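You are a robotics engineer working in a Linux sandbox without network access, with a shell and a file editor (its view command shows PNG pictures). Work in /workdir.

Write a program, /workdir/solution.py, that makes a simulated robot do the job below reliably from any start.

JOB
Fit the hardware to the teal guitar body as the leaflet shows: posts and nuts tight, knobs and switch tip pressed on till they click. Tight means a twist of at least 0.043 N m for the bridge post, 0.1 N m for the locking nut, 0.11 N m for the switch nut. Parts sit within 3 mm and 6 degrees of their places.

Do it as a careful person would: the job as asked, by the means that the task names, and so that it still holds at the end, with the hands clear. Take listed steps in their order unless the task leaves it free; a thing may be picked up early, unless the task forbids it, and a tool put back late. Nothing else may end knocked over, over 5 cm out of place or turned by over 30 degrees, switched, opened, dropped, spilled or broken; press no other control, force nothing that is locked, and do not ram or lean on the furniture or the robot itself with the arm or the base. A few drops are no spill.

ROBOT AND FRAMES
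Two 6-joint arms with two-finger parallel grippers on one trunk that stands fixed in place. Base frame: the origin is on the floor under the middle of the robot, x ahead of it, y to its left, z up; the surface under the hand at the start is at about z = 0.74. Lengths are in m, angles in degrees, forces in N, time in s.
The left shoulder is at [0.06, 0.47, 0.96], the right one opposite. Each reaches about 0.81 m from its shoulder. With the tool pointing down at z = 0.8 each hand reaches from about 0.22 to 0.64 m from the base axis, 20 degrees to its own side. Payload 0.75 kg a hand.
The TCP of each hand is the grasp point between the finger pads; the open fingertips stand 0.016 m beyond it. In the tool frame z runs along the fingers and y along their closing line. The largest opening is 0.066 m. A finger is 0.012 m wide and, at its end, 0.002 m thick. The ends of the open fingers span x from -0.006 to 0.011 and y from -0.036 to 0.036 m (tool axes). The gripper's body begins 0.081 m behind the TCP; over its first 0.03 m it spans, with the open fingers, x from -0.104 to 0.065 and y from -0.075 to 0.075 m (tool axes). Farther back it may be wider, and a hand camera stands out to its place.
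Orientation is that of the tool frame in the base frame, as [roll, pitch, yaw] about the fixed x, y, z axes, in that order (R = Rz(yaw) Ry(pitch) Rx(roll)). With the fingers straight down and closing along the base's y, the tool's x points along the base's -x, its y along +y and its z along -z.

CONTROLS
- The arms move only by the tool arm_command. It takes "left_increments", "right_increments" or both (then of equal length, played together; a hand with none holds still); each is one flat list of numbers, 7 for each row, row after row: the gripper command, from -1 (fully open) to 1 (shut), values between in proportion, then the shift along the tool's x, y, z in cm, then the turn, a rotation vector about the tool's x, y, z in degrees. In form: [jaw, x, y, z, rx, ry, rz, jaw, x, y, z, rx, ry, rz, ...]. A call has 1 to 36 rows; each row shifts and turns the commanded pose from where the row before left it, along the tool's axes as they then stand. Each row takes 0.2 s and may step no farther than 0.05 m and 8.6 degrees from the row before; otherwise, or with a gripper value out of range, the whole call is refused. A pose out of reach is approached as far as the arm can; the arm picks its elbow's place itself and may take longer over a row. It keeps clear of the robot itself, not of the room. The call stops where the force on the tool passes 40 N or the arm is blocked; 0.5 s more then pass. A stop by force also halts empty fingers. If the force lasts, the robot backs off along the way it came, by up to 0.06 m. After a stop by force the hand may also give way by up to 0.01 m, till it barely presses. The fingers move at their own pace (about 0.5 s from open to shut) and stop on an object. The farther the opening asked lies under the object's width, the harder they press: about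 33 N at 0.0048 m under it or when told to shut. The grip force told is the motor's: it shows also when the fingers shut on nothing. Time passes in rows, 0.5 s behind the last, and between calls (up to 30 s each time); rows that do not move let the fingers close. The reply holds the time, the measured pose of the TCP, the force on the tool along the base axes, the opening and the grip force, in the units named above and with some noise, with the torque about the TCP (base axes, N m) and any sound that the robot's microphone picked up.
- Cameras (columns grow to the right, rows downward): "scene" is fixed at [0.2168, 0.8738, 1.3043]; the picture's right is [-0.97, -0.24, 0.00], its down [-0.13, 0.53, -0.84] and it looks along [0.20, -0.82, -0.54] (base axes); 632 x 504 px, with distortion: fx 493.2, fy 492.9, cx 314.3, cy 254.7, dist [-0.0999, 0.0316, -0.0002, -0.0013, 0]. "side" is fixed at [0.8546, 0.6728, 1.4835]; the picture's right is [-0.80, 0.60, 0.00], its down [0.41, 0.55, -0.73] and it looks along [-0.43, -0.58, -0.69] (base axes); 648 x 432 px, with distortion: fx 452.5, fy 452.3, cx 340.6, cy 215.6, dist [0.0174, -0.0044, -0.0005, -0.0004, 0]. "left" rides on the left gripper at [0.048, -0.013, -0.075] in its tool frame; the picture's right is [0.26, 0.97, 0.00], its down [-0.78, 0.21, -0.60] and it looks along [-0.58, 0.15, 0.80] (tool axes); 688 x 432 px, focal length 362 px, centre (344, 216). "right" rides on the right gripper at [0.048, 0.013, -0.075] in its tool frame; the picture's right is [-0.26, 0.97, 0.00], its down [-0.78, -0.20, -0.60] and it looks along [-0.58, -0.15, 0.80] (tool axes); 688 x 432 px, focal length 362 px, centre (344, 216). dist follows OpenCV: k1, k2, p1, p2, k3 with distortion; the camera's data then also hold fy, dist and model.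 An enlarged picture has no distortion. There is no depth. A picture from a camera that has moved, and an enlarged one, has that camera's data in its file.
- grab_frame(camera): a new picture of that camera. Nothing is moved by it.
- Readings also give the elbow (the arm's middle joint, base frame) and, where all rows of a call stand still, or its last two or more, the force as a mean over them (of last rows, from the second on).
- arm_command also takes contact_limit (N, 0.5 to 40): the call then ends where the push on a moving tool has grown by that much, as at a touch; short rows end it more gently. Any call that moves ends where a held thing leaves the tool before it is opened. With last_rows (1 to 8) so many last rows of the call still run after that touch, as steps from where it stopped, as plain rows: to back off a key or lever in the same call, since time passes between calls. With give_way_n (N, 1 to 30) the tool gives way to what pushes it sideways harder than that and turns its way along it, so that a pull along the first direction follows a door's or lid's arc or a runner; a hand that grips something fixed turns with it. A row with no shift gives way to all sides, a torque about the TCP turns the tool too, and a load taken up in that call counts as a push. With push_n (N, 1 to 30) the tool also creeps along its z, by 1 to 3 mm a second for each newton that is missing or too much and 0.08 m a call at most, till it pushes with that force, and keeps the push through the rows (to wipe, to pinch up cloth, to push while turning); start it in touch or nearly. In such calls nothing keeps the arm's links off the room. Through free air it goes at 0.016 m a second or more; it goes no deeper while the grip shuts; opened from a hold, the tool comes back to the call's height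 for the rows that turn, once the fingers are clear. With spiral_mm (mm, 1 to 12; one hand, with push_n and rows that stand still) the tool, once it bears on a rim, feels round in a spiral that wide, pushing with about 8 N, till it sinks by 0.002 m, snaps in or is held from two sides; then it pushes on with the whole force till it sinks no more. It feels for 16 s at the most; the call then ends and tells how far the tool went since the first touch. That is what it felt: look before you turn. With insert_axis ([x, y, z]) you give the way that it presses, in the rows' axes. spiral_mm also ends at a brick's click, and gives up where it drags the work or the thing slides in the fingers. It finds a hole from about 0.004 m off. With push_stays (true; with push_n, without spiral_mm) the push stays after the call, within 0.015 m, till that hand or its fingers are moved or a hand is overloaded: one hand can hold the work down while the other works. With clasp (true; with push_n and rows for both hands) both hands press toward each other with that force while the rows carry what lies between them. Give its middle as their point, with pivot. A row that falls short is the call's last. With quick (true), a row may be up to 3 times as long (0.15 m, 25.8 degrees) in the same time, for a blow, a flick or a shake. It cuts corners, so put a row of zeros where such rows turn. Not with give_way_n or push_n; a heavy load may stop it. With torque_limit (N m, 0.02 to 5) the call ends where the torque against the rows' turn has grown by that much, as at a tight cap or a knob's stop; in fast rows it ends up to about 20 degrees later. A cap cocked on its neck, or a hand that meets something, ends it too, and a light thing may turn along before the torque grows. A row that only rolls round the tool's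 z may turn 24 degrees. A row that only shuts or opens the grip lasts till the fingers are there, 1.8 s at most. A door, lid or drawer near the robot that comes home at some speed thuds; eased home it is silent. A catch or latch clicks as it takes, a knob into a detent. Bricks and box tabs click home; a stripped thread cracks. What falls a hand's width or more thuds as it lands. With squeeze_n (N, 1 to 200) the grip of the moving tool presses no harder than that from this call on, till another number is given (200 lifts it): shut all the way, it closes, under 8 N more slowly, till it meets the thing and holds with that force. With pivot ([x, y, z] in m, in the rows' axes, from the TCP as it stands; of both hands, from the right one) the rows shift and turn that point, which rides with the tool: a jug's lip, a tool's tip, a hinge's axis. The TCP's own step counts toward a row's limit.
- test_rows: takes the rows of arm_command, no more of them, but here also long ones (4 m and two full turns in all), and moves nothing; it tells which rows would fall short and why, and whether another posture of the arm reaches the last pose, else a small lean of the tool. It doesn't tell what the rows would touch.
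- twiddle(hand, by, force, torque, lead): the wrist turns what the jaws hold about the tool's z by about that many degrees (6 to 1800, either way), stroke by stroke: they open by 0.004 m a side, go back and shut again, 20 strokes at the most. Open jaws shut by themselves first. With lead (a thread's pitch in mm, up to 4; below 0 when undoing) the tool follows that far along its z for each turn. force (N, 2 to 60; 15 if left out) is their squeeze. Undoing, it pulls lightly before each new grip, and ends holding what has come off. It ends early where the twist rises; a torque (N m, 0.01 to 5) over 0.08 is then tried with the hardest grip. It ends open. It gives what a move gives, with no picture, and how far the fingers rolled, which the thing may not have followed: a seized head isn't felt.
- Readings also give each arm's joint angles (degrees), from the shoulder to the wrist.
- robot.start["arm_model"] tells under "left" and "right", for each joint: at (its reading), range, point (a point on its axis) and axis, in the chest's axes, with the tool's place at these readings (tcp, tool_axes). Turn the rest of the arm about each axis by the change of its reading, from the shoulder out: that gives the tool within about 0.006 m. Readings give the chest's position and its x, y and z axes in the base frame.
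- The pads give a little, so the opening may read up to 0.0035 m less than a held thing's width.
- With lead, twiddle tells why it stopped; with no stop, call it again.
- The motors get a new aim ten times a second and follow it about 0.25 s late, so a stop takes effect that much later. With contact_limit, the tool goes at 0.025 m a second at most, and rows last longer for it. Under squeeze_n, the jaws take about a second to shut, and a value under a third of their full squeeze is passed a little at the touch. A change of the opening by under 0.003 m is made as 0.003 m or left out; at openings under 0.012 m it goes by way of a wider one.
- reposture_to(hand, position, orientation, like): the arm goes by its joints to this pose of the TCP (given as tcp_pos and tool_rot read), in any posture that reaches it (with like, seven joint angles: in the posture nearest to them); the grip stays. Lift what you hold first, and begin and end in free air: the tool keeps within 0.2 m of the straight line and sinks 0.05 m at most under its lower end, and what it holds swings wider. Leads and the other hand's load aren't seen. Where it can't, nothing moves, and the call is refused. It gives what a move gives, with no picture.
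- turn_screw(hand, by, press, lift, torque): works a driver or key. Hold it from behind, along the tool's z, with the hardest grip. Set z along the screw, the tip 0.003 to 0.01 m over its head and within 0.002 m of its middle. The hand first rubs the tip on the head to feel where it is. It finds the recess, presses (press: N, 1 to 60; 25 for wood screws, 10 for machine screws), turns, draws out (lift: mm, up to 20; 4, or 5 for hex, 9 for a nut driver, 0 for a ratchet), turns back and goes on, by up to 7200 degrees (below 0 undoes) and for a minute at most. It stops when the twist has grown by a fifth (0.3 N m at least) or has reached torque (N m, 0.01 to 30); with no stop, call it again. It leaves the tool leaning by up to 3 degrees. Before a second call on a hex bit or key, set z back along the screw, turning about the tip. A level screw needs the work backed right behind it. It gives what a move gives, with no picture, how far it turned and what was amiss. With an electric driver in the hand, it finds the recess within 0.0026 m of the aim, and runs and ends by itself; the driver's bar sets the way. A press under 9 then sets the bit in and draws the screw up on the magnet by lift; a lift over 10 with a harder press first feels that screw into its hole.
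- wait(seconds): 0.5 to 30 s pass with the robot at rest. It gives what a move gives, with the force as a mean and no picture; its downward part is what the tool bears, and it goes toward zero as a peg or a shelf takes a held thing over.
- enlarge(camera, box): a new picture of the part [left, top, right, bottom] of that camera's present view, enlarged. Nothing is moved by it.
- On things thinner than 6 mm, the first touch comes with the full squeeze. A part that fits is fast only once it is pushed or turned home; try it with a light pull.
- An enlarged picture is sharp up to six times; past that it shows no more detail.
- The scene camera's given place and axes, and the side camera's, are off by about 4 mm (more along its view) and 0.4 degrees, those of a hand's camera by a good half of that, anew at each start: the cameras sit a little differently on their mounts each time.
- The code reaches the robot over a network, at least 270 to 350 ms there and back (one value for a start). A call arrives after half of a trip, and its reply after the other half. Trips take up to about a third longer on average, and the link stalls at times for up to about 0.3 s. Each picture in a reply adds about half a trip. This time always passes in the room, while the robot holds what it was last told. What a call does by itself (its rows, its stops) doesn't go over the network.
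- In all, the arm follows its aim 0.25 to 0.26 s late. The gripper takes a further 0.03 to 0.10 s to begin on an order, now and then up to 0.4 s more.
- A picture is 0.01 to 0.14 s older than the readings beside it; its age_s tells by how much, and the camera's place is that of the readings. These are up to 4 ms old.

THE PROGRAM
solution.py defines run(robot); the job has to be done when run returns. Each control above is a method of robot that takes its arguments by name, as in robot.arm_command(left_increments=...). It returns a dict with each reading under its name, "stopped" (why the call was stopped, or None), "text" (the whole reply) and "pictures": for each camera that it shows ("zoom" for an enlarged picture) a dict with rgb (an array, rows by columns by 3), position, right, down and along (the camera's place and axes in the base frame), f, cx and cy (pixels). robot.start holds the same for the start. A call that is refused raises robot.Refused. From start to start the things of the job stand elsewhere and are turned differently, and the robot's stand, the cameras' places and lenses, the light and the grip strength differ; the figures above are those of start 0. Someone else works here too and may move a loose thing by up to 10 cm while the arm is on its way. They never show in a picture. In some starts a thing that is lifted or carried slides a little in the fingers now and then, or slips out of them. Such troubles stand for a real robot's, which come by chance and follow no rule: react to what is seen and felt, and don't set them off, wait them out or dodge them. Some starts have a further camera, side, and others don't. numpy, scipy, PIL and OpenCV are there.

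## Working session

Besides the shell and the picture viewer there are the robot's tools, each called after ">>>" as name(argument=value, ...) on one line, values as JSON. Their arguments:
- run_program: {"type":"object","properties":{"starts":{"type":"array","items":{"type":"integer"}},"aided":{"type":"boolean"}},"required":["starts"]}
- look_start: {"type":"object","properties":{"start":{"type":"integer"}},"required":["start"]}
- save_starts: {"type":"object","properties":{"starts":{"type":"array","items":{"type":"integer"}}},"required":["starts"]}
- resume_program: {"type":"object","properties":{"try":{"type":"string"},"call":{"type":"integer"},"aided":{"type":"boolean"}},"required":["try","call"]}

Start 0 reads:
clock: 0.0
left_tcp_pos: [0.407, 0.3099, 0.9917]
left_tool_rot: [179.5, -1.0, 179.8]
left_contact_force: [0.2, 0.4, -0.7]
left_torque: [-0.01, -0.02, -0.03]
left_opening: 0.0659
left_grip_force: 0.0
left_joint angles: [24.8, 6.4, 0.0, 95.2, 0.0, 79.6, 24.5]
left_elbow: [0.144, 0.4311, 1.252]
right_tcp_pos: [0.3467, -0.0593, 1.0325]
right_tool_rot: [-178.9, -0.8, -179.7]
right_contact_force: [-0.4, 0.0, 0.2]
right_torque: [-0.01, 0.0, 0.01]
right_opening: 0.0659
right_grip_force: 0.1
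right_joint angles: [55.1, 32.1, 0.0, 48.4, 0.0, 100.9, 54.7]
right_elbow: [0.18, -0.298, 1.1829]
chest position: [-0.0001, -0.0, 0.9599]
chest axes: [[1.0, 0.0, 0.0], [0.0, 1.0, 0.0], [0.0, 0.0, 1.0]]
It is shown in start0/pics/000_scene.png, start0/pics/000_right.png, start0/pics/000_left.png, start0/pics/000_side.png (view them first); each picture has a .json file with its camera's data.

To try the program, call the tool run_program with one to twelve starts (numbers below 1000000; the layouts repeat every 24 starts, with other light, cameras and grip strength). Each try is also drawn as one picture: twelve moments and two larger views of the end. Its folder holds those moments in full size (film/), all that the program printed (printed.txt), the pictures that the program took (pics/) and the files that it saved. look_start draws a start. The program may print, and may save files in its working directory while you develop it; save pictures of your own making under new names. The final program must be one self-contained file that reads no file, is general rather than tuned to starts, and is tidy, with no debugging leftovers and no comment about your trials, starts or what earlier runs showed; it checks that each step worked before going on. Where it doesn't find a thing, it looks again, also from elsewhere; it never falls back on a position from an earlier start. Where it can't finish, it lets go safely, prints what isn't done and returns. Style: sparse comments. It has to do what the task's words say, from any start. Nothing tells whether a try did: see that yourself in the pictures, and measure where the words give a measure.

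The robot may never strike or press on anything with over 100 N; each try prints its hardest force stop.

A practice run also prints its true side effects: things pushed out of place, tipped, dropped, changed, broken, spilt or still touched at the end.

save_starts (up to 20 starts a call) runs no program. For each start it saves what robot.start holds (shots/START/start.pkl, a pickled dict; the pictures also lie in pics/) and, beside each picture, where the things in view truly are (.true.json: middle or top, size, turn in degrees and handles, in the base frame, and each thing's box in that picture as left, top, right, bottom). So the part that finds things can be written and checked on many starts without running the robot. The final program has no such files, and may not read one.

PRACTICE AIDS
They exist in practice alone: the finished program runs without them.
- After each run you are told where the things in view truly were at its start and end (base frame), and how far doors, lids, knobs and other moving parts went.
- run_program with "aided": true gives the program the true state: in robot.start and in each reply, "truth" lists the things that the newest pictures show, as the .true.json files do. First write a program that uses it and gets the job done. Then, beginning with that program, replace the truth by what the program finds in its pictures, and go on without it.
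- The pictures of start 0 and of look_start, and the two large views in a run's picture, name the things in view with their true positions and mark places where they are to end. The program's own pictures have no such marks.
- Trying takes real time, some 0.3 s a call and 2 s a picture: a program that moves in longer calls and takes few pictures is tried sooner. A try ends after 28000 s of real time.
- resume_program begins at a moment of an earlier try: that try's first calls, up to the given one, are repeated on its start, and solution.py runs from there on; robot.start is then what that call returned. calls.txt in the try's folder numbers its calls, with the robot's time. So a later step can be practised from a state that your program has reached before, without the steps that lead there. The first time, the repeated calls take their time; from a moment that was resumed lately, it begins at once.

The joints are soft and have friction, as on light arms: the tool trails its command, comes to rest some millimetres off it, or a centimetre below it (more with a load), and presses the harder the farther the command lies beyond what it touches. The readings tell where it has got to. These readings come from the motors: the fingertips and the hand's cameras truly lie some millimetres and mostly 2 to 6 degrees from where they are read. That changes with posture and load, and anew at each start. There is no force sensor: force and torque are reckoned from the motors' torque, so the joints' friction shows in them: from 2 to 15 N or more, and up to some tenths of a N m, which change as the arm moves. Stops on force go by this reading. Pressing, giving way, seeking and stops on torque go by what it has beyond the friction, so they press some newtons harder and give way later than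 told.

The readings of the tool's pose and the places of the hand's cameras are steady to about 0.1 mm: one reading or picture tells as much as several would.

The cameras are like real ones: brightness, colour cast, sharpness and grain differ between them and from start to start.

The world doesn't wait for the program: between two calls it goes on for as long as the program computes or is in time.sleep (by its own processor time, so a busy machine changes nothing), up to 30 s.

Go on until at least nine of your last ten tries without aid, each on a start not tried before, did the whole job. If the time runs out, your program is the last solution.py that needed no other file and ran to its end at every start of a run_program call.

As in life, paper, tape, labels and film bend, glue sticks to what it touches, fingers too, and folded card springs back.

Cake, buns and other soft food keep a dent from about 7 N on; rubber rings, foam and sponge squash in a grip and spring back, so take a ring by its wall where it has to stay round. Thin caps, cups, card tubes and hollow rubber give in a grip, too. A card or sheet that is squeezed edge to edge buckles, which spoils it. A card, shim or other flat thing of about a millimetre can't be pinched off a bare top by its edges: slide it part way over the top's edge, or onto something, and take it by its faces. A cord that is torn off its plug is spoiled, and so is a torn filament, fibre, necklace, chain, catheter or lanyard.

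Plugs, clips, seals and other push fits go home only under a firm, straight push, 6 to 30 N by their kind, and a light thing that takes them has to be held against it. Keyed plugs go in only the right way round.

```bash
cd /workdir; ls -laR . | head -50; nproc; free -g; python3 -V; cat start0/pics/*.json
```

```text
.:
total 16
drwxr-xr-x  4 agent agent 4096 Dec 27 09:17 .
drwxr-xr-x 22 root  root  4096 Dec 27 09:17 ..
drwxr-xr-x  2 agent agent 4096 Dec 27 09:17 pics
drwxr-xr-x  3 agent agent 4096 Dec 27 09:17 start0

./pics:
total 8
drwxr-xr-x 2 agent agent 4096 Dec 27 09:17 .
drwxr-xr-x 4 agent agent 4096 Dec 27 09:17 ..

./start0:
total 12
drwxr-xr-x 3 agent agent 4096 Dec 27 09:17 .
drwxr-xr-x 4 agent agent 4096 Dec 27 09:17 ..
drwxr-xr-x 2 agent agent 4096 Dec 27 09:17 pics

./start0/pics:
total 1736
drwxr-xr-x 2 agent agent   4096 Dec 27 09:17 .
drwxr-xr-x 3 agent agent   4096 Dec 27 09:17 ..
-rw-r--r-- 1 agent agent    198 Jan  1  1970 000_left.json
-rw-r--r-- 1 agent agent 422795 Jan  1  1970 000_left.png
-rw-r--r-- 1 agent agent    199 Jan  1  1970 000_right.json
-rw-r--r-- 1 agent agent 402127 Jan  1  1970 000_right.png
-rw-r--r-- 1 agent agent    279 Jan  1  1970 000_scene.json
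-rw-r--r-- 1 agent agent 444564 Jan  1  1970 000_scene.png
-rw-r--r-- 1 agent agent    276 Jan  1  1970 000_side.json
-rw-r--r-- 1 agent agent 471310 Jan  1  1970 000_side.png
2
               total        used        free      shared  buff/cache   available
Mem:               3           0           3           0           0           3
Swap:              0           0           0
Python 3.13.15
{"position": [0.3605, 0.2965, 1.0676], "right": [-0.2535, 0.9672, 0.0136], "down": [0.7869, 0.1981, 0.5845], "along": [0.5627, 0.1589, -0.8113], "f": 362.0, "cx": 344.0, "cy": 216.0, "age_s": 0.022}{"position": [0.3004, -0.0453, 1.1085], "right": [0.2493, 0.9682, -0.0216], "down": [0.785, -0.1889, 0.5899], "along": [0.5671, -0.164, -0.8071], "f": 362.0, "cx": 344.0, "cy": 216.0, "age_s": 0.022}{"position": [0.2168, 0.8738, 1.3043], "right": [-0.9705, -0.2412, 0.0], "down": [-0.1307, 0.5261, -0.8403], "along": [0.2026, -0.8155, -0.5421], "f": 493.2, "cx": 314.3, "cy": 254.7, "fy": 492.9, "dist": [-0.0999, 0.0316, -0.0002, -0.0013, 0], "model": "radial", "age_s": 0.091}{"position": [0.8546, 0.6728, 1.4835], "right": [-0.8026, 0.5965, 0.0], "down": [0.4087, 0.55, -0.7283], "along": [-0.4344, -0.5846, -0.6853], "f": 452.5, "cx": 340.6, "cy": 215.6, "fy": 452.3, "dist": [0.0174, -0.0044, -0.0005, -0.0004, 0], "model": "radial", "age_s": 0.102}
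```

View /workdir/start0/pics/000_scene.png

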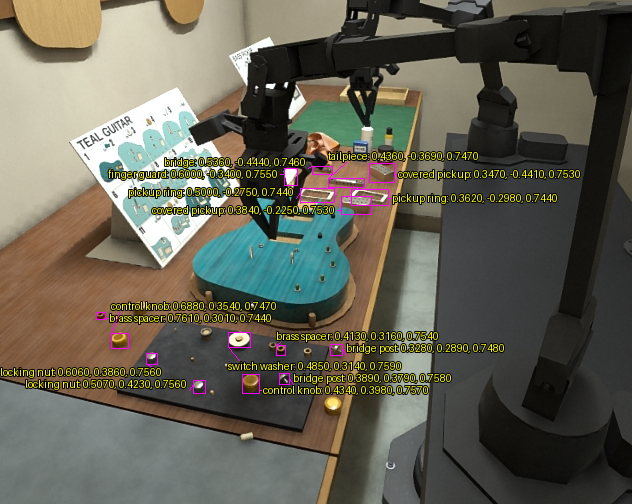

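View /workdir/start0/pics/000_right.png

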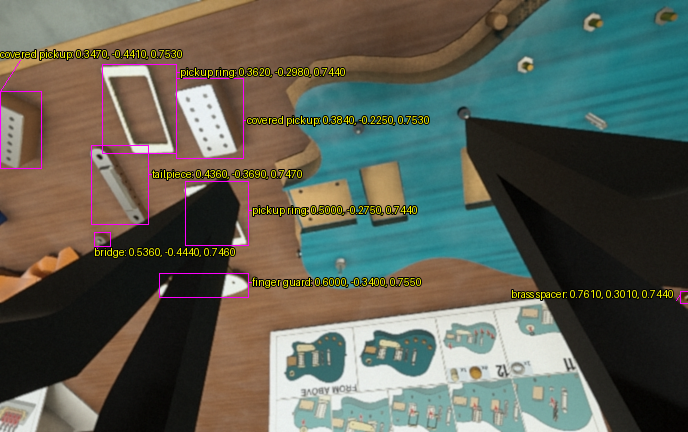

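View /workdir/start0/pics/000_left.png

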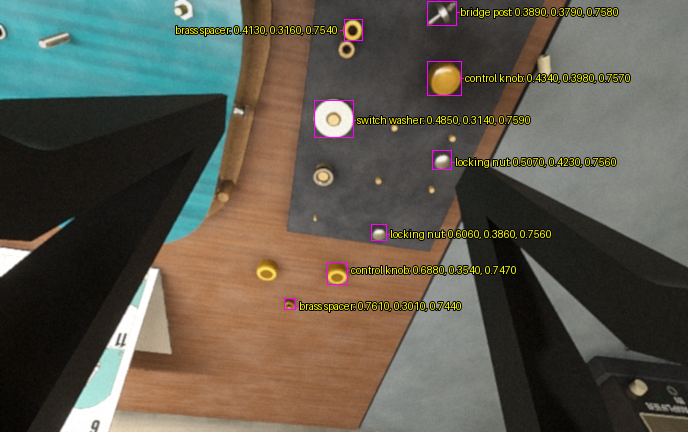

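View /workdir/start0/pics/000_side.png

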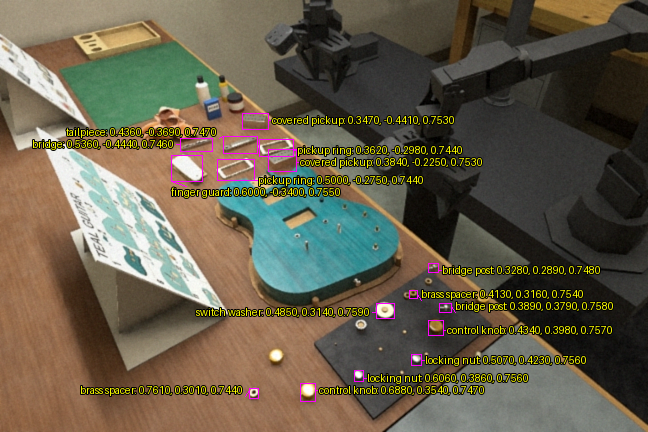

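>>> save_starts(starts=[0,1,2,3,4,5,6,7,8,9,10,11])

```text
shots/0: start.pkl, pics/000_scene.true.json, pics/000_right.true.json, pics/000_left.true.json, pics/000_side.true.json
shots/1: start.pkl, pics/000_scene.true.json, pics/000_right.true.json, pics/000_left.true.json, pics/000_side.true.json
shots/2: start.pkl, pics/000_scene.true.json, pics/000_right.true.json, pics/000_left.true.json, pics/000_side.true.json
shots/3: start.pkl, pics/000_scene.true.json, pics/000_right.true.json, pics/000_left.true.json, pics/000_side.true.json
shots/4: start.pkl, pics/000_scene.true.json, pics/000_right.true.json, pics/000_left.true.json, pics/000_side.true.json
shots/5: start.pkl, pics/000_scene.true.json, pics/000_right.true.json, pics/000_left.true.json, pics/000_side.true.json
shots/6: start.pkl, pics/000_scene.true.json, pics/000_right.true.json, pics/000_left.true.json, pics/000_side.true.json
shots/7: start.pkl, pics/000_scene.true.json, pics/000_right.true.json, pics/000_left.true.json, pics/000_side.true.json
shots/8: start.pkl, pics/000_scene.true.json, pics/000_right.true.json, pics/000_left.true.json, pics/000_side.true.json
shots/9: start.pkl, pics/000_scene.true.json, pics/000_right.true.json, pics/000_left.true.json, pics/000_side.true.json
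shots/10: start.pkl, pics/000_scene.true.json, pics/000_right.true.json, pics/000_left.true.json, pics/000_side.true.json
shots/11: start.pkl, pics/000_scene.true.json, pics/000_right.true.json, pics/000_left.true.json, pics/000_side.true.json
```

```bash
cd /workdir; ls -R shots/0; cat shots/0/pics/000_scene.true.json; echo; python3 -c "
import pickle
s=pickle.load(open('shots/0/start.pkl','rb'))
for k,v in s.items():
    if k=='pictures':
        for c,p in v.items(): print(c,{a:(b if a!='rgb' else b.shape) for a,b in p.items()})
    else: print(k,':',v)
"; pip list 2>/dev/null
```

```text
shots/0:
pics
start.pkl

shots/0/pics:
000_left.json
000_left.png
000_left.true.json
000_right.json
000_right.png
000_right.true.json
000_scene.json
000_scene.png
000_scene.true.json
000_side.json
000_side.png
000_side.true.json
{"time_s": 0.0, "things": [{"name": "covered pickup", "centre": [0.384, -0.225, 0.753], "size": [0.038, 0.07, 0.026], "yaw": 88.0, "tilt": 0, "foot_top_z": [0.74, 0.766], "box": [341, 196, 371, 214]}, {"name": "pickup ring", "centre": [0.5, -0.275, 0.744], "size": [0.046, 0.089, 0.008], "yaw": -92.0, "tilt": 0, "foot_top_z": [0.74, 0.748], "box": [300, 188, 334, 202]}, {"name": "brass spacer", "centre": [0.413, 0.316, 0.754], "size": [0.014, 0.013, 0.008], "yaw": 58.0, "tilt": 0, "foot_top_z": [0.75, 0.758], "box": [276, 345, 285, 355]}, {"name": "covered pickup", "centre": [0.347, -0.441, 0.753], "size": [0.038, 0.07, 0.026], "yaw": -135.0, "tilt": 0, "foot_top_z": [0.74, 0.766], "box": [369, 163, 394, 182]}, {"name": "pickup ring", "centre": [0.362, -0.298, 0.744], "size": [0.046, 0.089, 0.008], "yaw": 79.0, "tilt": 0, "foot_top_z": [0.74, 0.748], "box": [351, 189, 388, 205]}, {"name": "brass spacer", "centre": [0.761, 0.301, 0.744], "size": [0.014, 0.013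, 0.008], "yaw": -143.0, "tilt": 0, "foot_top_z": [0.74, 0.748], "box": [96, 312, 105, 319]}, {"name": "bridge", "centre": [0.536, -0.444, 0.746], "size": [0.014, 0.087, 0.012], "yaw": -96.0, "tilt": 0, "foot_top_z": [0.74, 0.752], "box": [312, 166, 332, 174]}, {"name": "tailpiece", "centre": [0.436, -0.369, 0.747], "size": [0.018, 0.101, 0.015], "yaw": -93.0, "tilt": 0, "foot_top_z": [0.74, 0.755], "box": [328, 178, 364, 187]}, {"name": "switch washer", "centre": [0.485, 0.314, 0.759], "size": [0.034, 0.032, 0.002], "yaw": -90.0, "tilt": 0, "foot_top_z": [0.758, 0.76], "box": [228, 332, 250, 347]}, {"name": "finger guard", "centre": [0.6, -0.34, 0.755], "size": [0.125, 0.046, 0.003], "yaw": -82.0, "tilt": 0, "foot_top_z": [0.754, 0.757], "box": [284, 168, 297, 185]}, {"name": "bridge post", "centre": [0.389, 0.379, 0.758], "size": [0.016, 0.016, 0.022], "yaw": 133.0, "tilt": 90, "foot_top_z": [0.75, 0.766], "box": [279, 373, 289, 384]}, {"name": "locking nut", "centre": [0.507, 0.423, 0.756], "size": [0.016, 0.016, 0.012], "yaw": -113.0, "tilt": 0, "foot_top_z": [0.75, 0.762], "box": [193, 380, 205, 393]}, {"name": "bridge post", "centre": [0.328, 0.289, 0.748], "size": [0.016, 0.016, 0.022], "yaw": 159.0, "tilt": 90, "foot_top_z": [0.74, 0.756], "box": [330, 344, 342, 355]}, {"name": "locking nut", "centre": [0.606, 0.386, 0.756], "size": [0.016, 0.016, 0.012], "yaw": 37.0, "tilt": 0, "foot_top_z": [0.75, 0.762], "box": [146, 353, 157, 364]}, {"name": "control knob", "centre": [0.434, 0.398, 0.757], "size": [0.025, 0.024, 0.014], "yaw": 112.0, "tilt": 0, "foot_top_z": [0.75, 0.764], "box": [242, 374, 259, 393]}, {"name": "control knob", "centre": [0.688, 0.354, 0.747], "size": [0.025, 0.024, 0.014], "yaw": -90.0, "tilt": 0, "foot_top_z": [0.74, 0.754], "box": [111, 333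, 128, 348]}]}
stopped : None
text : clock: 0.0
left_tcp_pos: [0.407, 0.3099, 0.9917]
left_tool_rot: [179.5, -1.0, 179.8]
left_contact_force: [0.2, 0.4, -0.7]
left_torque: [-0.01, -0.02, -0.03]
left_opening: 0.0659
left_grip_force: 0.0
left_joint angles: [24.8, 6.4, 0.0, 95.2, 0.0, 79.6, 24.5]
left_elbow: [0.144, 0.4311, 1.252]
right_tcp_pos: [0.3467, -0.0593, 1.0325]
right_tool_rot: [-178.9, -0.8, -179.7]
right_contact_force: [-0.4, 0.0, 0.2]
right_torque: [-0.01, 0.0, 0.01]
right_opening: 0.0659
right_grip_force: 0.1
right_joint angles: [55.1, 32.1, 0.0, 48.4, 0.0, 100.9, 54.7]
right_elbow: [0.18, -0.298, 1.1829]
chest position: [-0.0001, -0.0, 0.9599]
chest axes: [[1.0, 0.0, 0.0], [0.0, 1.0, 0.0], [0.0, 0.0, 1.0]]
clock : 0.0
left_tcp_pos : [0.407, 0.3099, 0.9917]
left_tool_rot : [179.5, -1.0, 179.8]
left_contact_force : [0.2, 0.4, -0.7]
left_torque : [-0.01, -0.02, -0.03]
left_opening : 0.0659
left_grip_force : 0.0
left_joint angles : [24.8, 6.4, 0.0, 95.2, 0.0, 79.6, 24.5]
left_elbow : [0.144, 0.4311, 1.252]
right_tcp_pos : [0.3467, -0.0593, 1.0325]
right_tool_rot : [-178.9, -0.8, -179.7]
right_contact_force : [-0.4, 0.0, 0.2]
right_torque : [-0.01, 0.0, 0.01]
right_opening : 0.0659
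right_grip_force : 0.1
right_joint angles : [55.1, 32.1, 0.0, 48.4, 0.0, 100.9, 54.7]
right_elbow : [0.18, -0.298, 1.1829]
chest position : [-0.0001, -0.0, 0.9599]
chest axes : [[1.0, 0.0, 0.0], [0.0, 1.0, 0.0], [0.0, 0.0, 1.0]]
scene {'position': array([0.2168, 0.8738, 1.3043]), 'right': array([-0.9705, -0.2412,  0.    ]), 'down': array([-0.1307,  0.5261, -0.8403]), 'along': array([ 0.2026, -0.8155, -0.5421]), 'f': 493.2, 'cx': 314.3, 'cy': 254.7, 'fy': 492.9, 'dist': array([-0.0999,  0.0316, -0.0002, -0.0013,  0.    ]), 'model': 'radial', 'age_s': 0.091, 'rgb': (504, 632, 3)}
right {'position': array([ 0.3004, -0.0453,  1.1085]), 'right': array([ 0.2493,  0.9682, -0.0216]), 'down': array([ 0.785 , -0.1889,  0.5899]), 'along': array([ 0.5671, -0.164 , -0.8071]), 'f': 362.0, 'cx': 344.0, 'cy': 216.0, 'age_s': 0.022, 'rgb': (432, 688, 3)}
left {'position': array([0.3605, 0.2965, 1.0676]), 'right': array([-0.2535,  0.9672,  0.0136]), 'down': array([0.7869, 0.1981, 0.5845]), 'along': array([ 0.5627,  0.1589, -0.8113]), 'f': 362.0, 'cx': 344.0, 'cy': 216.0, 'age_s': 0.022, 'rgb': (432, 688, 3)}
side {'position': array([0.8546, 0.6728, 1.4835]), 'right': array([-0.8026,  0.5965,  0.    ]), 'down': array([ 0.4087,  0.55  , -0.7283]), 'along': array([-0.4344, -0.5846, -0.6853]), 'f': 452.5, 'cx': 340.6, 'cy': 215.6, 'fy': 452.3, 'dist': array([ 0.0174, -0.0044, -0.0005, -0.0004,  0.    ]), 'model': 'radial', 'age_s': 0.102, 'rgb': (432, 648, 3)}
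arm_model : {'left': {'at': [24.75, 6.36, 0.0, 95.23, 0.0, 79.61, 24.53], 'range': [[-175.0, 175.0], [-104.0, 70.0], [0.0, 0.0], [2.0, 178.0], [-175.0, 175.0], [-105.0, 126.0], [-175.0, 175.0]], 'point': [[0.06, 0.47, -0.048], [0.06, 0.47, 0.0], [0.06, 0.47, 0.0], [0.1439, 0.4313, 0.2916], [0.3218, 0.3493, 0.2514], [0.4108, 0.3083, 0.2313], [0.4088, 0.3092, 0.1266]], 'axis': [[0.0, 0.0, -1.0], [0.4187, 0.9081, 0.0], [0.0, 0.0, 0.0], [0.4187, 0.9081, 0.0], [-0.8896, 0.4102, 0.2009], [0.4187, 0.9081, 0.0], [0.0191, -0.0088, 0.9998]], 'slides': [False, False, False, False, False, False, False], 'tcp': [0.4071, 0.31, 0.0316], 'tool_axes': [[-0.9998, 0.0031, 0.0183], [0.0032, 1.0, 0.0088], [-0.0183, 0.0088, -0.9998]]}, 'right': {'at': [55.08, 32.08, 0.0, 48.38, 0.05, 100.92, 54.69], 'range': [[-175.0, 175.0], [-104.0, 70.0], [0.0, 0.0], [2.0, 178.0], [-175.0, 175.0], [-105.0, 126.0], [-175.0, 175.0]], 'point': [[0.06, -0.47, -0.0481], [0.06, -0.47, 0.0], [0.06, -0.47, 0.0], [0.1801, -0.298, 0.2226], [0.293, -0.1363, 0.2557], [0.3495, -0.0554, 0.2723], [0.348, -0.0574, 0.1676]], 'axis': [[0.0, 0.0, 1.0], [-0.8199, 0.5725, 0.0], [0.0, 0.0, 0.0], [-0.8199, 0.5725, 0.0], [0.5646, 0.8086, 0.1659], [-0.82, 0.5724, 0.0008], [-0.0144, -0.0192, -0.9997]], 'slides': [False, False, False, False, False, False, False], 'tcp': [0.3467, -0.0593, 0.0726], 'tool_axes': [[-0.9999, -0.0059, 0.0137], [-0.0062, 0.9998, -0.0191], [-0.0136, -0.0192, -0.9997]]}}
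```

>>> save_starts(starts=[12,13,14,15,16,17,18,19,20,21,22,23])

```text
shots/12: start.pkl, pics/000_scene.true.json, pics/000_right.true.json, pics/000_left.true.json, pics/000_side.true.json
shots/13: start.pkl, pics/000_scene.true.json, pics/000_right.true.json, pics/000_left.true.json, pics/000_side.true.json
shots/14: start.pkl, pics/000_scene.true.json, pics/000_right.true.json, pics/000_left.true.json, pics/000_side.true.json
shots/15: start.pkl, pics/000_scene.true.json, pics/000_right.true.json, pics/000_left.true.json, pics/000_side.true.json
shots/16: start.pkl, pics/000_scene.true.json, pics/000_right.true.json, pics/000_left.true.json, pics/000_side.true.json
shots/17: start.pkl, pics/000_scene.true.json, pics/000_right.true.json, pics/000_left.true.json, pics/000_side.true.json
shots/18: start.pkl, pics/000_scene.true.json, pics/000_right.true.json, pics/000_left.true.json, pics/000_side.true.json
shots/19: start.pkl, pics/000_scene.true.json, pics/000_right.true.json, pics/000_left.true.json, pics/000_side.true.json
shots/20: start.pkl, pics/000_scene.true.json, pics/000_right.true.json, pics/000_left.true.json, pics/000_side.true.json
shots/21: start.pkl, pics/000_scene.true.json, pics/000_right.true.json, pics/000_left.true.json, pics/000_side.true.json
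shots/22: start.pkl, pics/000_scene.true.json, pics/000_right.true.json, pics/000_left.true.json, pics/000_side.true.json
shots/23: start.pkl, pics/000_scene.true.json, pics/000_right.true.json, pics/000_left.true.json, pics/000_side.true.json
```

```bash
cd /workdir; python3 -c "
import pickle, numpy as np, cv2
for cam in ['scene']:
  for b in range(2):
    ims=[]
    for i in range(12*b,12*b+12):
        s=pickle.load(open(f'shots/{i}/start.pkl','rb'))
        p=s['pictures'][cam]
        im=cv2.resize(p['rgb'],(500,400),interpolation=cv2.INTER_AREA)[:,:,::-1].copy()
        cv2.putText(im,str(i),(5,25),0,1,(0,0,255),2)
        ims.append(im)
        print(i,list(s['pictures']),p['position'],p['along'],p['f'],p['rgb'].shape,s['left_tcp_pos'],s['right_tcp_pos'], s['chest position'], s['arm_model']['left']['point'][1])
    cv2.imwrite(f'pics/m_{cam}{b}.png',np.vstack([np.hstack(ims[r*4:r*4+4]) for r in range(3)]))
import sys, scipy, PIL; print(np.__version__, cv2.__version__, scipy.__version__)
"; python3 -c "import torch" ; python3 -c "import sklearn"; python3 -c "import matplotlib";  python3 -c "import numba"; which gcc g++ cc clang
```

```text
0 ['scene', 'right', 'left', 'side'] [0.2168 0.8738 1.3043] [ 0.2026 -0.8155 -0.5421] 493.2 (504, 632, 3) [0.407, 0.3099, 0.9917] [0.3467, -0.0593, 1.0325] [-0.0001, -0.0, 0.9599] [0.06, 0.47, 0.0]
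1 ['scene', 'right', 'left', 'side'] [0.3026 0.9381 1.0709] [ 0.1836 -0.9449 -0.271 ] 534.9 (504, 632, 3) [0.3142, 0.1632, 1.0646] [0.3418, -0.0856, 1.0197] [-0.0001, -0.0001, 0.9599] [0.06, 0.47, 0.0]
2 ['scene', 'right', 'left', 'side'] [0.7635 0.0344 1.8812] [-0.3169 -0.067  -0.9461] 503.3 (504, 632, 3) [0.2618, 0.1247, 1.0929] [0.3386, -0.0986, 1.0088] [-0.0, -0.0, 0.9601] [0.06, 0.47, 0.0]
3 ['scene', 'right', 'left', 'side'] [0.802  0.73   1.5165] [-0.3239 -0.6447 -0.6924] 427.8 (504, 632, 3) [0.3788, 0.2673, 1.0056] [0.3345, -0.1125, 1.041] [-0.0, 0.0002, 0.9599] [0.06, 0.47, 0.0]
4 ['scene', 'right', 'left', 'side'] [0.9685 0.5955 1.4058] [-0.5488 -0.5555 -0.6247] 468.0 (504, 632, 3) [0.4117, 0.2151, 0.9915] [0.3332, -0.1147, 1.0158] [-0.0001, -0.0, 0.96] [0.06, 0.47, 0.0]
5 ['scene', 'right', 'left', 'side'] [0.1724 0.5464 1.6722] [ 0.2465 -0.5037 -0.828 ] 424.9 (504, 632, 3) [0.3901, 0.2324, 0.995] [0.3404, -0.0865, 0.9684] [-0.0001, -0.0002, 0.9601] [0.06, 0.47, 0.0]
6 ['scene', 'right', 'left', 'side'] [0.988  0.5905 1.4469] [-0.5461 -0.5574 -0.6253] 524.9 (504, 632, 3) [0.2721, 0.1005, 1.0743] [0.3375, -0.1025, 0.9924] [0.0001, 0.0002, 0.96] [0.06, 0.47, 0.0]
7 ['scene', 'right', 'left', 'side'] [0.1424 1.0775 1.6441] [ 0.2242 -0.7647 -0.6041] 613.8 (504, 632, 3) [0.3137, 0.1648, 1.0587] [0.3345, -0.1109, 1.0413] [0.0001, 0.0001, 0.9599] [0.06, 0.47, 0.0]
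8 ['scene', 'right', 'left', 'side'] [0.852  0.9373 2.25  ] [-0.2399 -0.5444 -0.8038] 613.8 (504, 632, 3) [0.3636, 0.2061, 1.0386] [0.3456, -0.0672, 1.0216] [0.0, -0.0, 0.9599] [0.06, 0.47, 0.0]
9 ['scene', 'right', 'left', 'side'] [0.9613 0.733  1.4481] [-0.4783 -0.6214 -0.6205] 491.0 (504, 632, 3) [0.37, 0.2957, 1.0703] [0.3465, -0.0558, 0.9681] [0.0, 0.0001, 0.9601] [0.06, 0.47, 0.0]
10 ['scene', 'right', 'left', 'side'] [0.9782 0.6607 1.4533] [-0.5324 -0.5581 -0.6365] 486.3 (504, 632, 3) [0.3783, 0.3035, 1.0599] [0.346, -0.0621, 0.9683] [0.0001, -0.0001, 0.9599] [0.06, 0.47, 0.0]
11 ['scene', 'right', 'left', 'side'] [0.1016 0.874  1.2356] [ 0.3462 -0.8223 -0.4517] 541.5 (504, 632, 3) [0.3734, 0.2801, 1.0591] [0.346, -0.0601, 0.9682] [-0.0001, -0.0001, 0.96] [0.06, 0.47, 0.0]
12 ['scene', 'right', 'left', 'side'] [0.0049 0.6573 1.6055] [ 0.3504 -0.5471 -0.7602] 534.6 (504, 632, 3) [0.3865, 0.28, 1.0607] [0.3474, -0.0532, 0.9684] [0.0, 0.0, 0.9599] [0.06, 0.47, 0.0]
13 ['scene', 'right', 'left', 'side'] [0.3083 0.8865 1.333 ] [ 0.2228 -0.7958 -0.5631] 465.1 (504, 632, 3) [0.2974, 0.1937, 1.0996] [0.2818, -0.0594, 1.0446] [-0.0001, -0.0, 0.96] [0.06, 0.47, 0.0]
14 ['scene', 'right', 'left', 'side'] [0.3356 0.8918 1.1317] [ 0.1517 -0.9264 -0.3447] 517.0 (504, 632, 3) [0.4589, 0.3314, 1.0102] [0.3379, -0.1007, 0.9951] [-0.0001, -0.0, 0.9599] [0.06, 0.47, 0.0]
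15 ['scene', 'right', 'left', 'side'] [0.2323 0.7879 1.2815] [ 0.1672 -0.8234 -0.5422] 489.2 (504, 632, 3) [0.338, 0.1032, 1.0458] [0.3095, -0.1709, 1.0597] [-0.0001, 0.0001, 0.96] [0.06, 0.47, 0.0]
16 ['scene', 'right', 'left', 'side'] [0.3757 0.947  1.1223] [ 0.1068 -0.9424 -0.3171] 549.2 (504, 632, 3) [0.3489, 0.2304, 1.0455] [0.344, -0.0721, 0.9686] [0.0, 0.0001, 0.96] [0.06, 0.47, 0.0]
17 ['scene', 'right', 'left', 'side'] [ 0.4581 -0.1296  2.2836] [-0.0529  0.036  -0.9979] 580.5 (504, 632, 3) [0.403, 0.2709, 1.0149] [0.3403, -0.0893, 0.9691] [-0.0, 0.0, 0.9599] [0.06, 0.47, 0.0]
18 ['scene', 'right', 'left', 'side'] [0.3233 0.8729 1.1551] [ 0.1604 -0.9198 -0.3581] 534.3 (504, 632, 3) [0.2729, 0.0978, 1.0689] [0.3334, -0.1159, 1.021] [-0.0001, -0.0001, 0.9601] [0.06, 0.47, 0.0]
19 ['scene', 'right', 'left', 'side'] [0.1577 0.931  1.0942] [ 0.3215 -0.9031 -0.2846] 552.0 (504, 632, 3) [0.3471, 0.2343, 1.0848] [0.3425, -0.0819, 1.0034] [-0.0001, 0.0001, 0.96] [0.06, 0.47, 0.0]
20 ['scene', 'right', 'left', 'side'] [0.2529 0.831  1.0977] [ 0.2283 -0.9317 -0.2826] 538.1 (504, 632, 3) [0.3309, 0.1245, 1.0264] [0.3207, -0.1476, 1.0151] [-0.0, -0.0001, 0.96] [0.06, 0.47, 0.0]
21 ['scene', 'right', 'left', 'side'] [-0.1447  1.0166  1.3722] [ 0.4256 -0.7961 -0.4303] 613.8 (504, 632, 3) [0.2713, 0.1021, 1.0732] [0.3086, -0.1729, 1.0659] [-0.0, -0.0, 0.96] [0.06, 0.47, 0.0]
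22 ['scene', 'right', 'left', 'side'] [0.6568 0.0271 1.8759] [-0.2244 -0.0885 -0.9705] 529.4 (504, 632, 3) [0.3544, 0.2215, 1.0422] [0.3349, -0.1101, 0.9918] [-0.0, -0.0001, 0.9599] [0.06, 0.47, 0.0]
23 ['scene', 'right', 'left', 'side'] [0.25   0.9896 1.1813] [ 0.2364 -0.891  -0.3876] 529.3 (504, 632, 3) [0.3689, 0.2872, 1.052] [0.3508, -0.0112, 0.9675] [-0.0001, -0.0, 0.9599] [0.06, 0.47, 0.0]
2.3.5 4.12.0 1.16.1Traceback (most recent call last):
  File "<string>", line 1, in <module>
    import torch
ModuleNotFoundError: No module named 'torch'
Traceback (most recent call last):
  File "<string>", line 1, in <module>
    import sklearn
ModuleNotFoundError: No module named 'sklearn'
Traceback (most recent call last):
  File "<string>", line 1, in <module>
    import matplotlib
ModuleNotFoundError: No module named 'matplotlib'
Traceback (most recent call last):
  File "<string>", line 1, in <module>
    import numba
ModuleNotFoundError: No module named 'numba'
which: no gcc in (/usr/local/sbin:/usr/local/bin:/usr/sbin:/usr/bin:/sbin:/bin)
which: no g++ in (/usr/local/sbin:/usr/local/bin:/usr/sbin:/usr/bin:/sbin:/bin)
which: no cc in (/usr/local/sbin:/usr/local/bin:/usr/sbin:/usr/bin:/sbin:/bin)
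which: no clang in (/usr/local/sbin:/usr/local/bin:/usr/sbin:/usr/bin:/sbin:/bin)
```

View /workdir/pics/m_scene0.png

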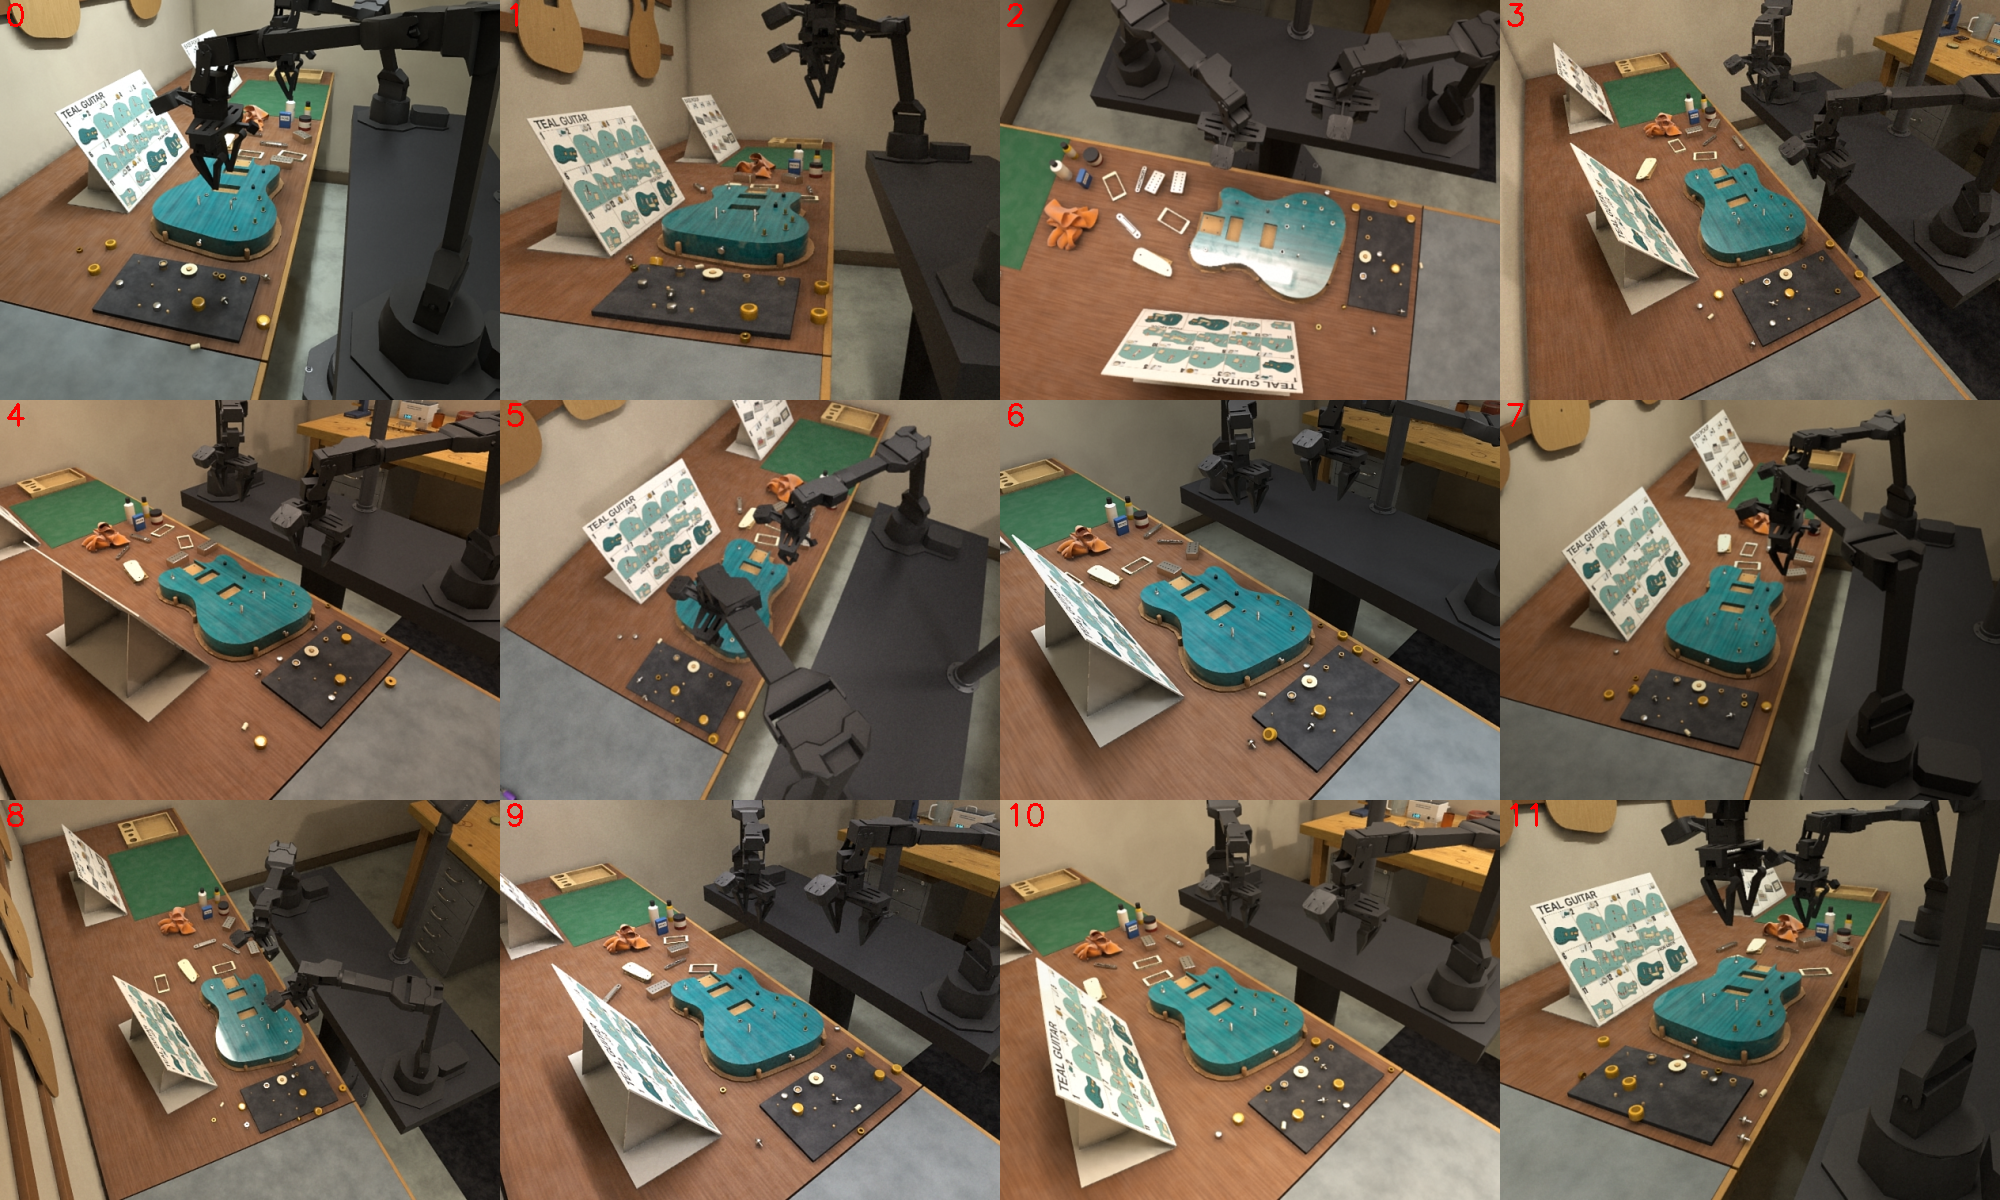

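View /workdir/pics/m_scene1.png

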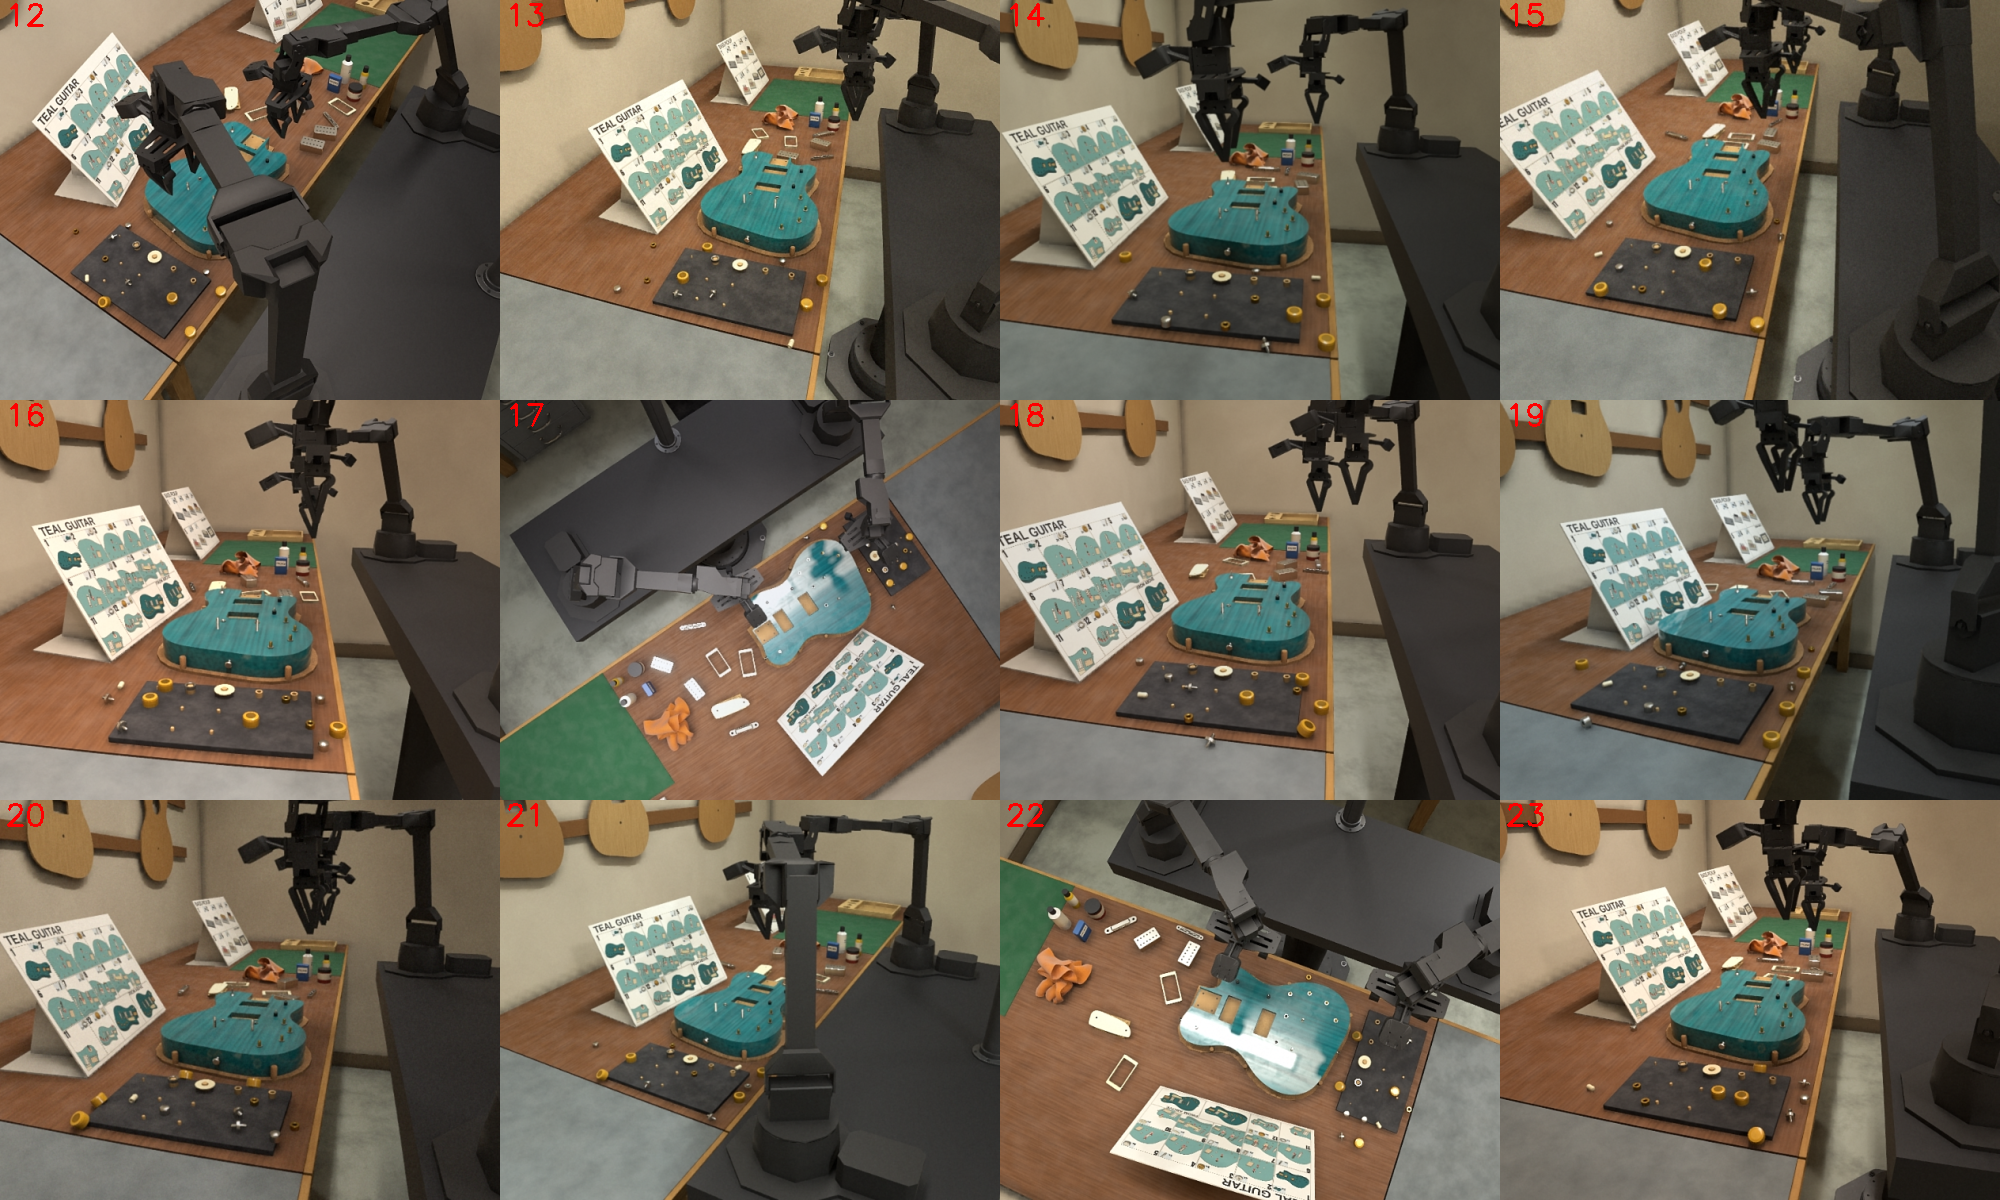

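```bash
cd /workdir; cat > solution.py <<'EOF'
import numpy as np, pickle
from PIL import Image
from scipy.spatial.transform import Rotation as Rot

def run(robot):
    print(robot.start.get('truth'))
    r = robot.enlarge(camera='scene', box=[0,130,260,400])
    print(r['text'])
    print({k:v for k,v in r['pictures']['zoom'].items() if k!='rgb'}, r['pictures']['zoom']['rgb'].shape)
    r = robot.enlarge(camera='scene', box=[0,130,130,260])
    r = robot.enlarge(camera='scene', box=[80,130,210,260])
    r = robot.grab_frame(camera='left')
    print(r['text'], list(r))
    # look at the leaflet with the left hand
    try:
        r = robot.reposture_to(hand='left', position=[0.48,0.10,1.02], orientation=[180,0,180])
        print(r['text'])
    except robot.Refused as e:
        print('refused', e)
    r = robot.arm_command(left_increments=[-1,0,0,0,0,-5,0]*3+[-1,0,0,0,0,0,0]*2)
    print(r['text'], list(r['pictures']))
    print(r.get('truth'))
    r = robot.grab_frame(camera='left')
    r = robot.enlarge(camera='left', box=[100,100,500,432])
    print([a for a in dir(robot) if not a.startswith('_')])
EOF
```

```text
(no output)
```

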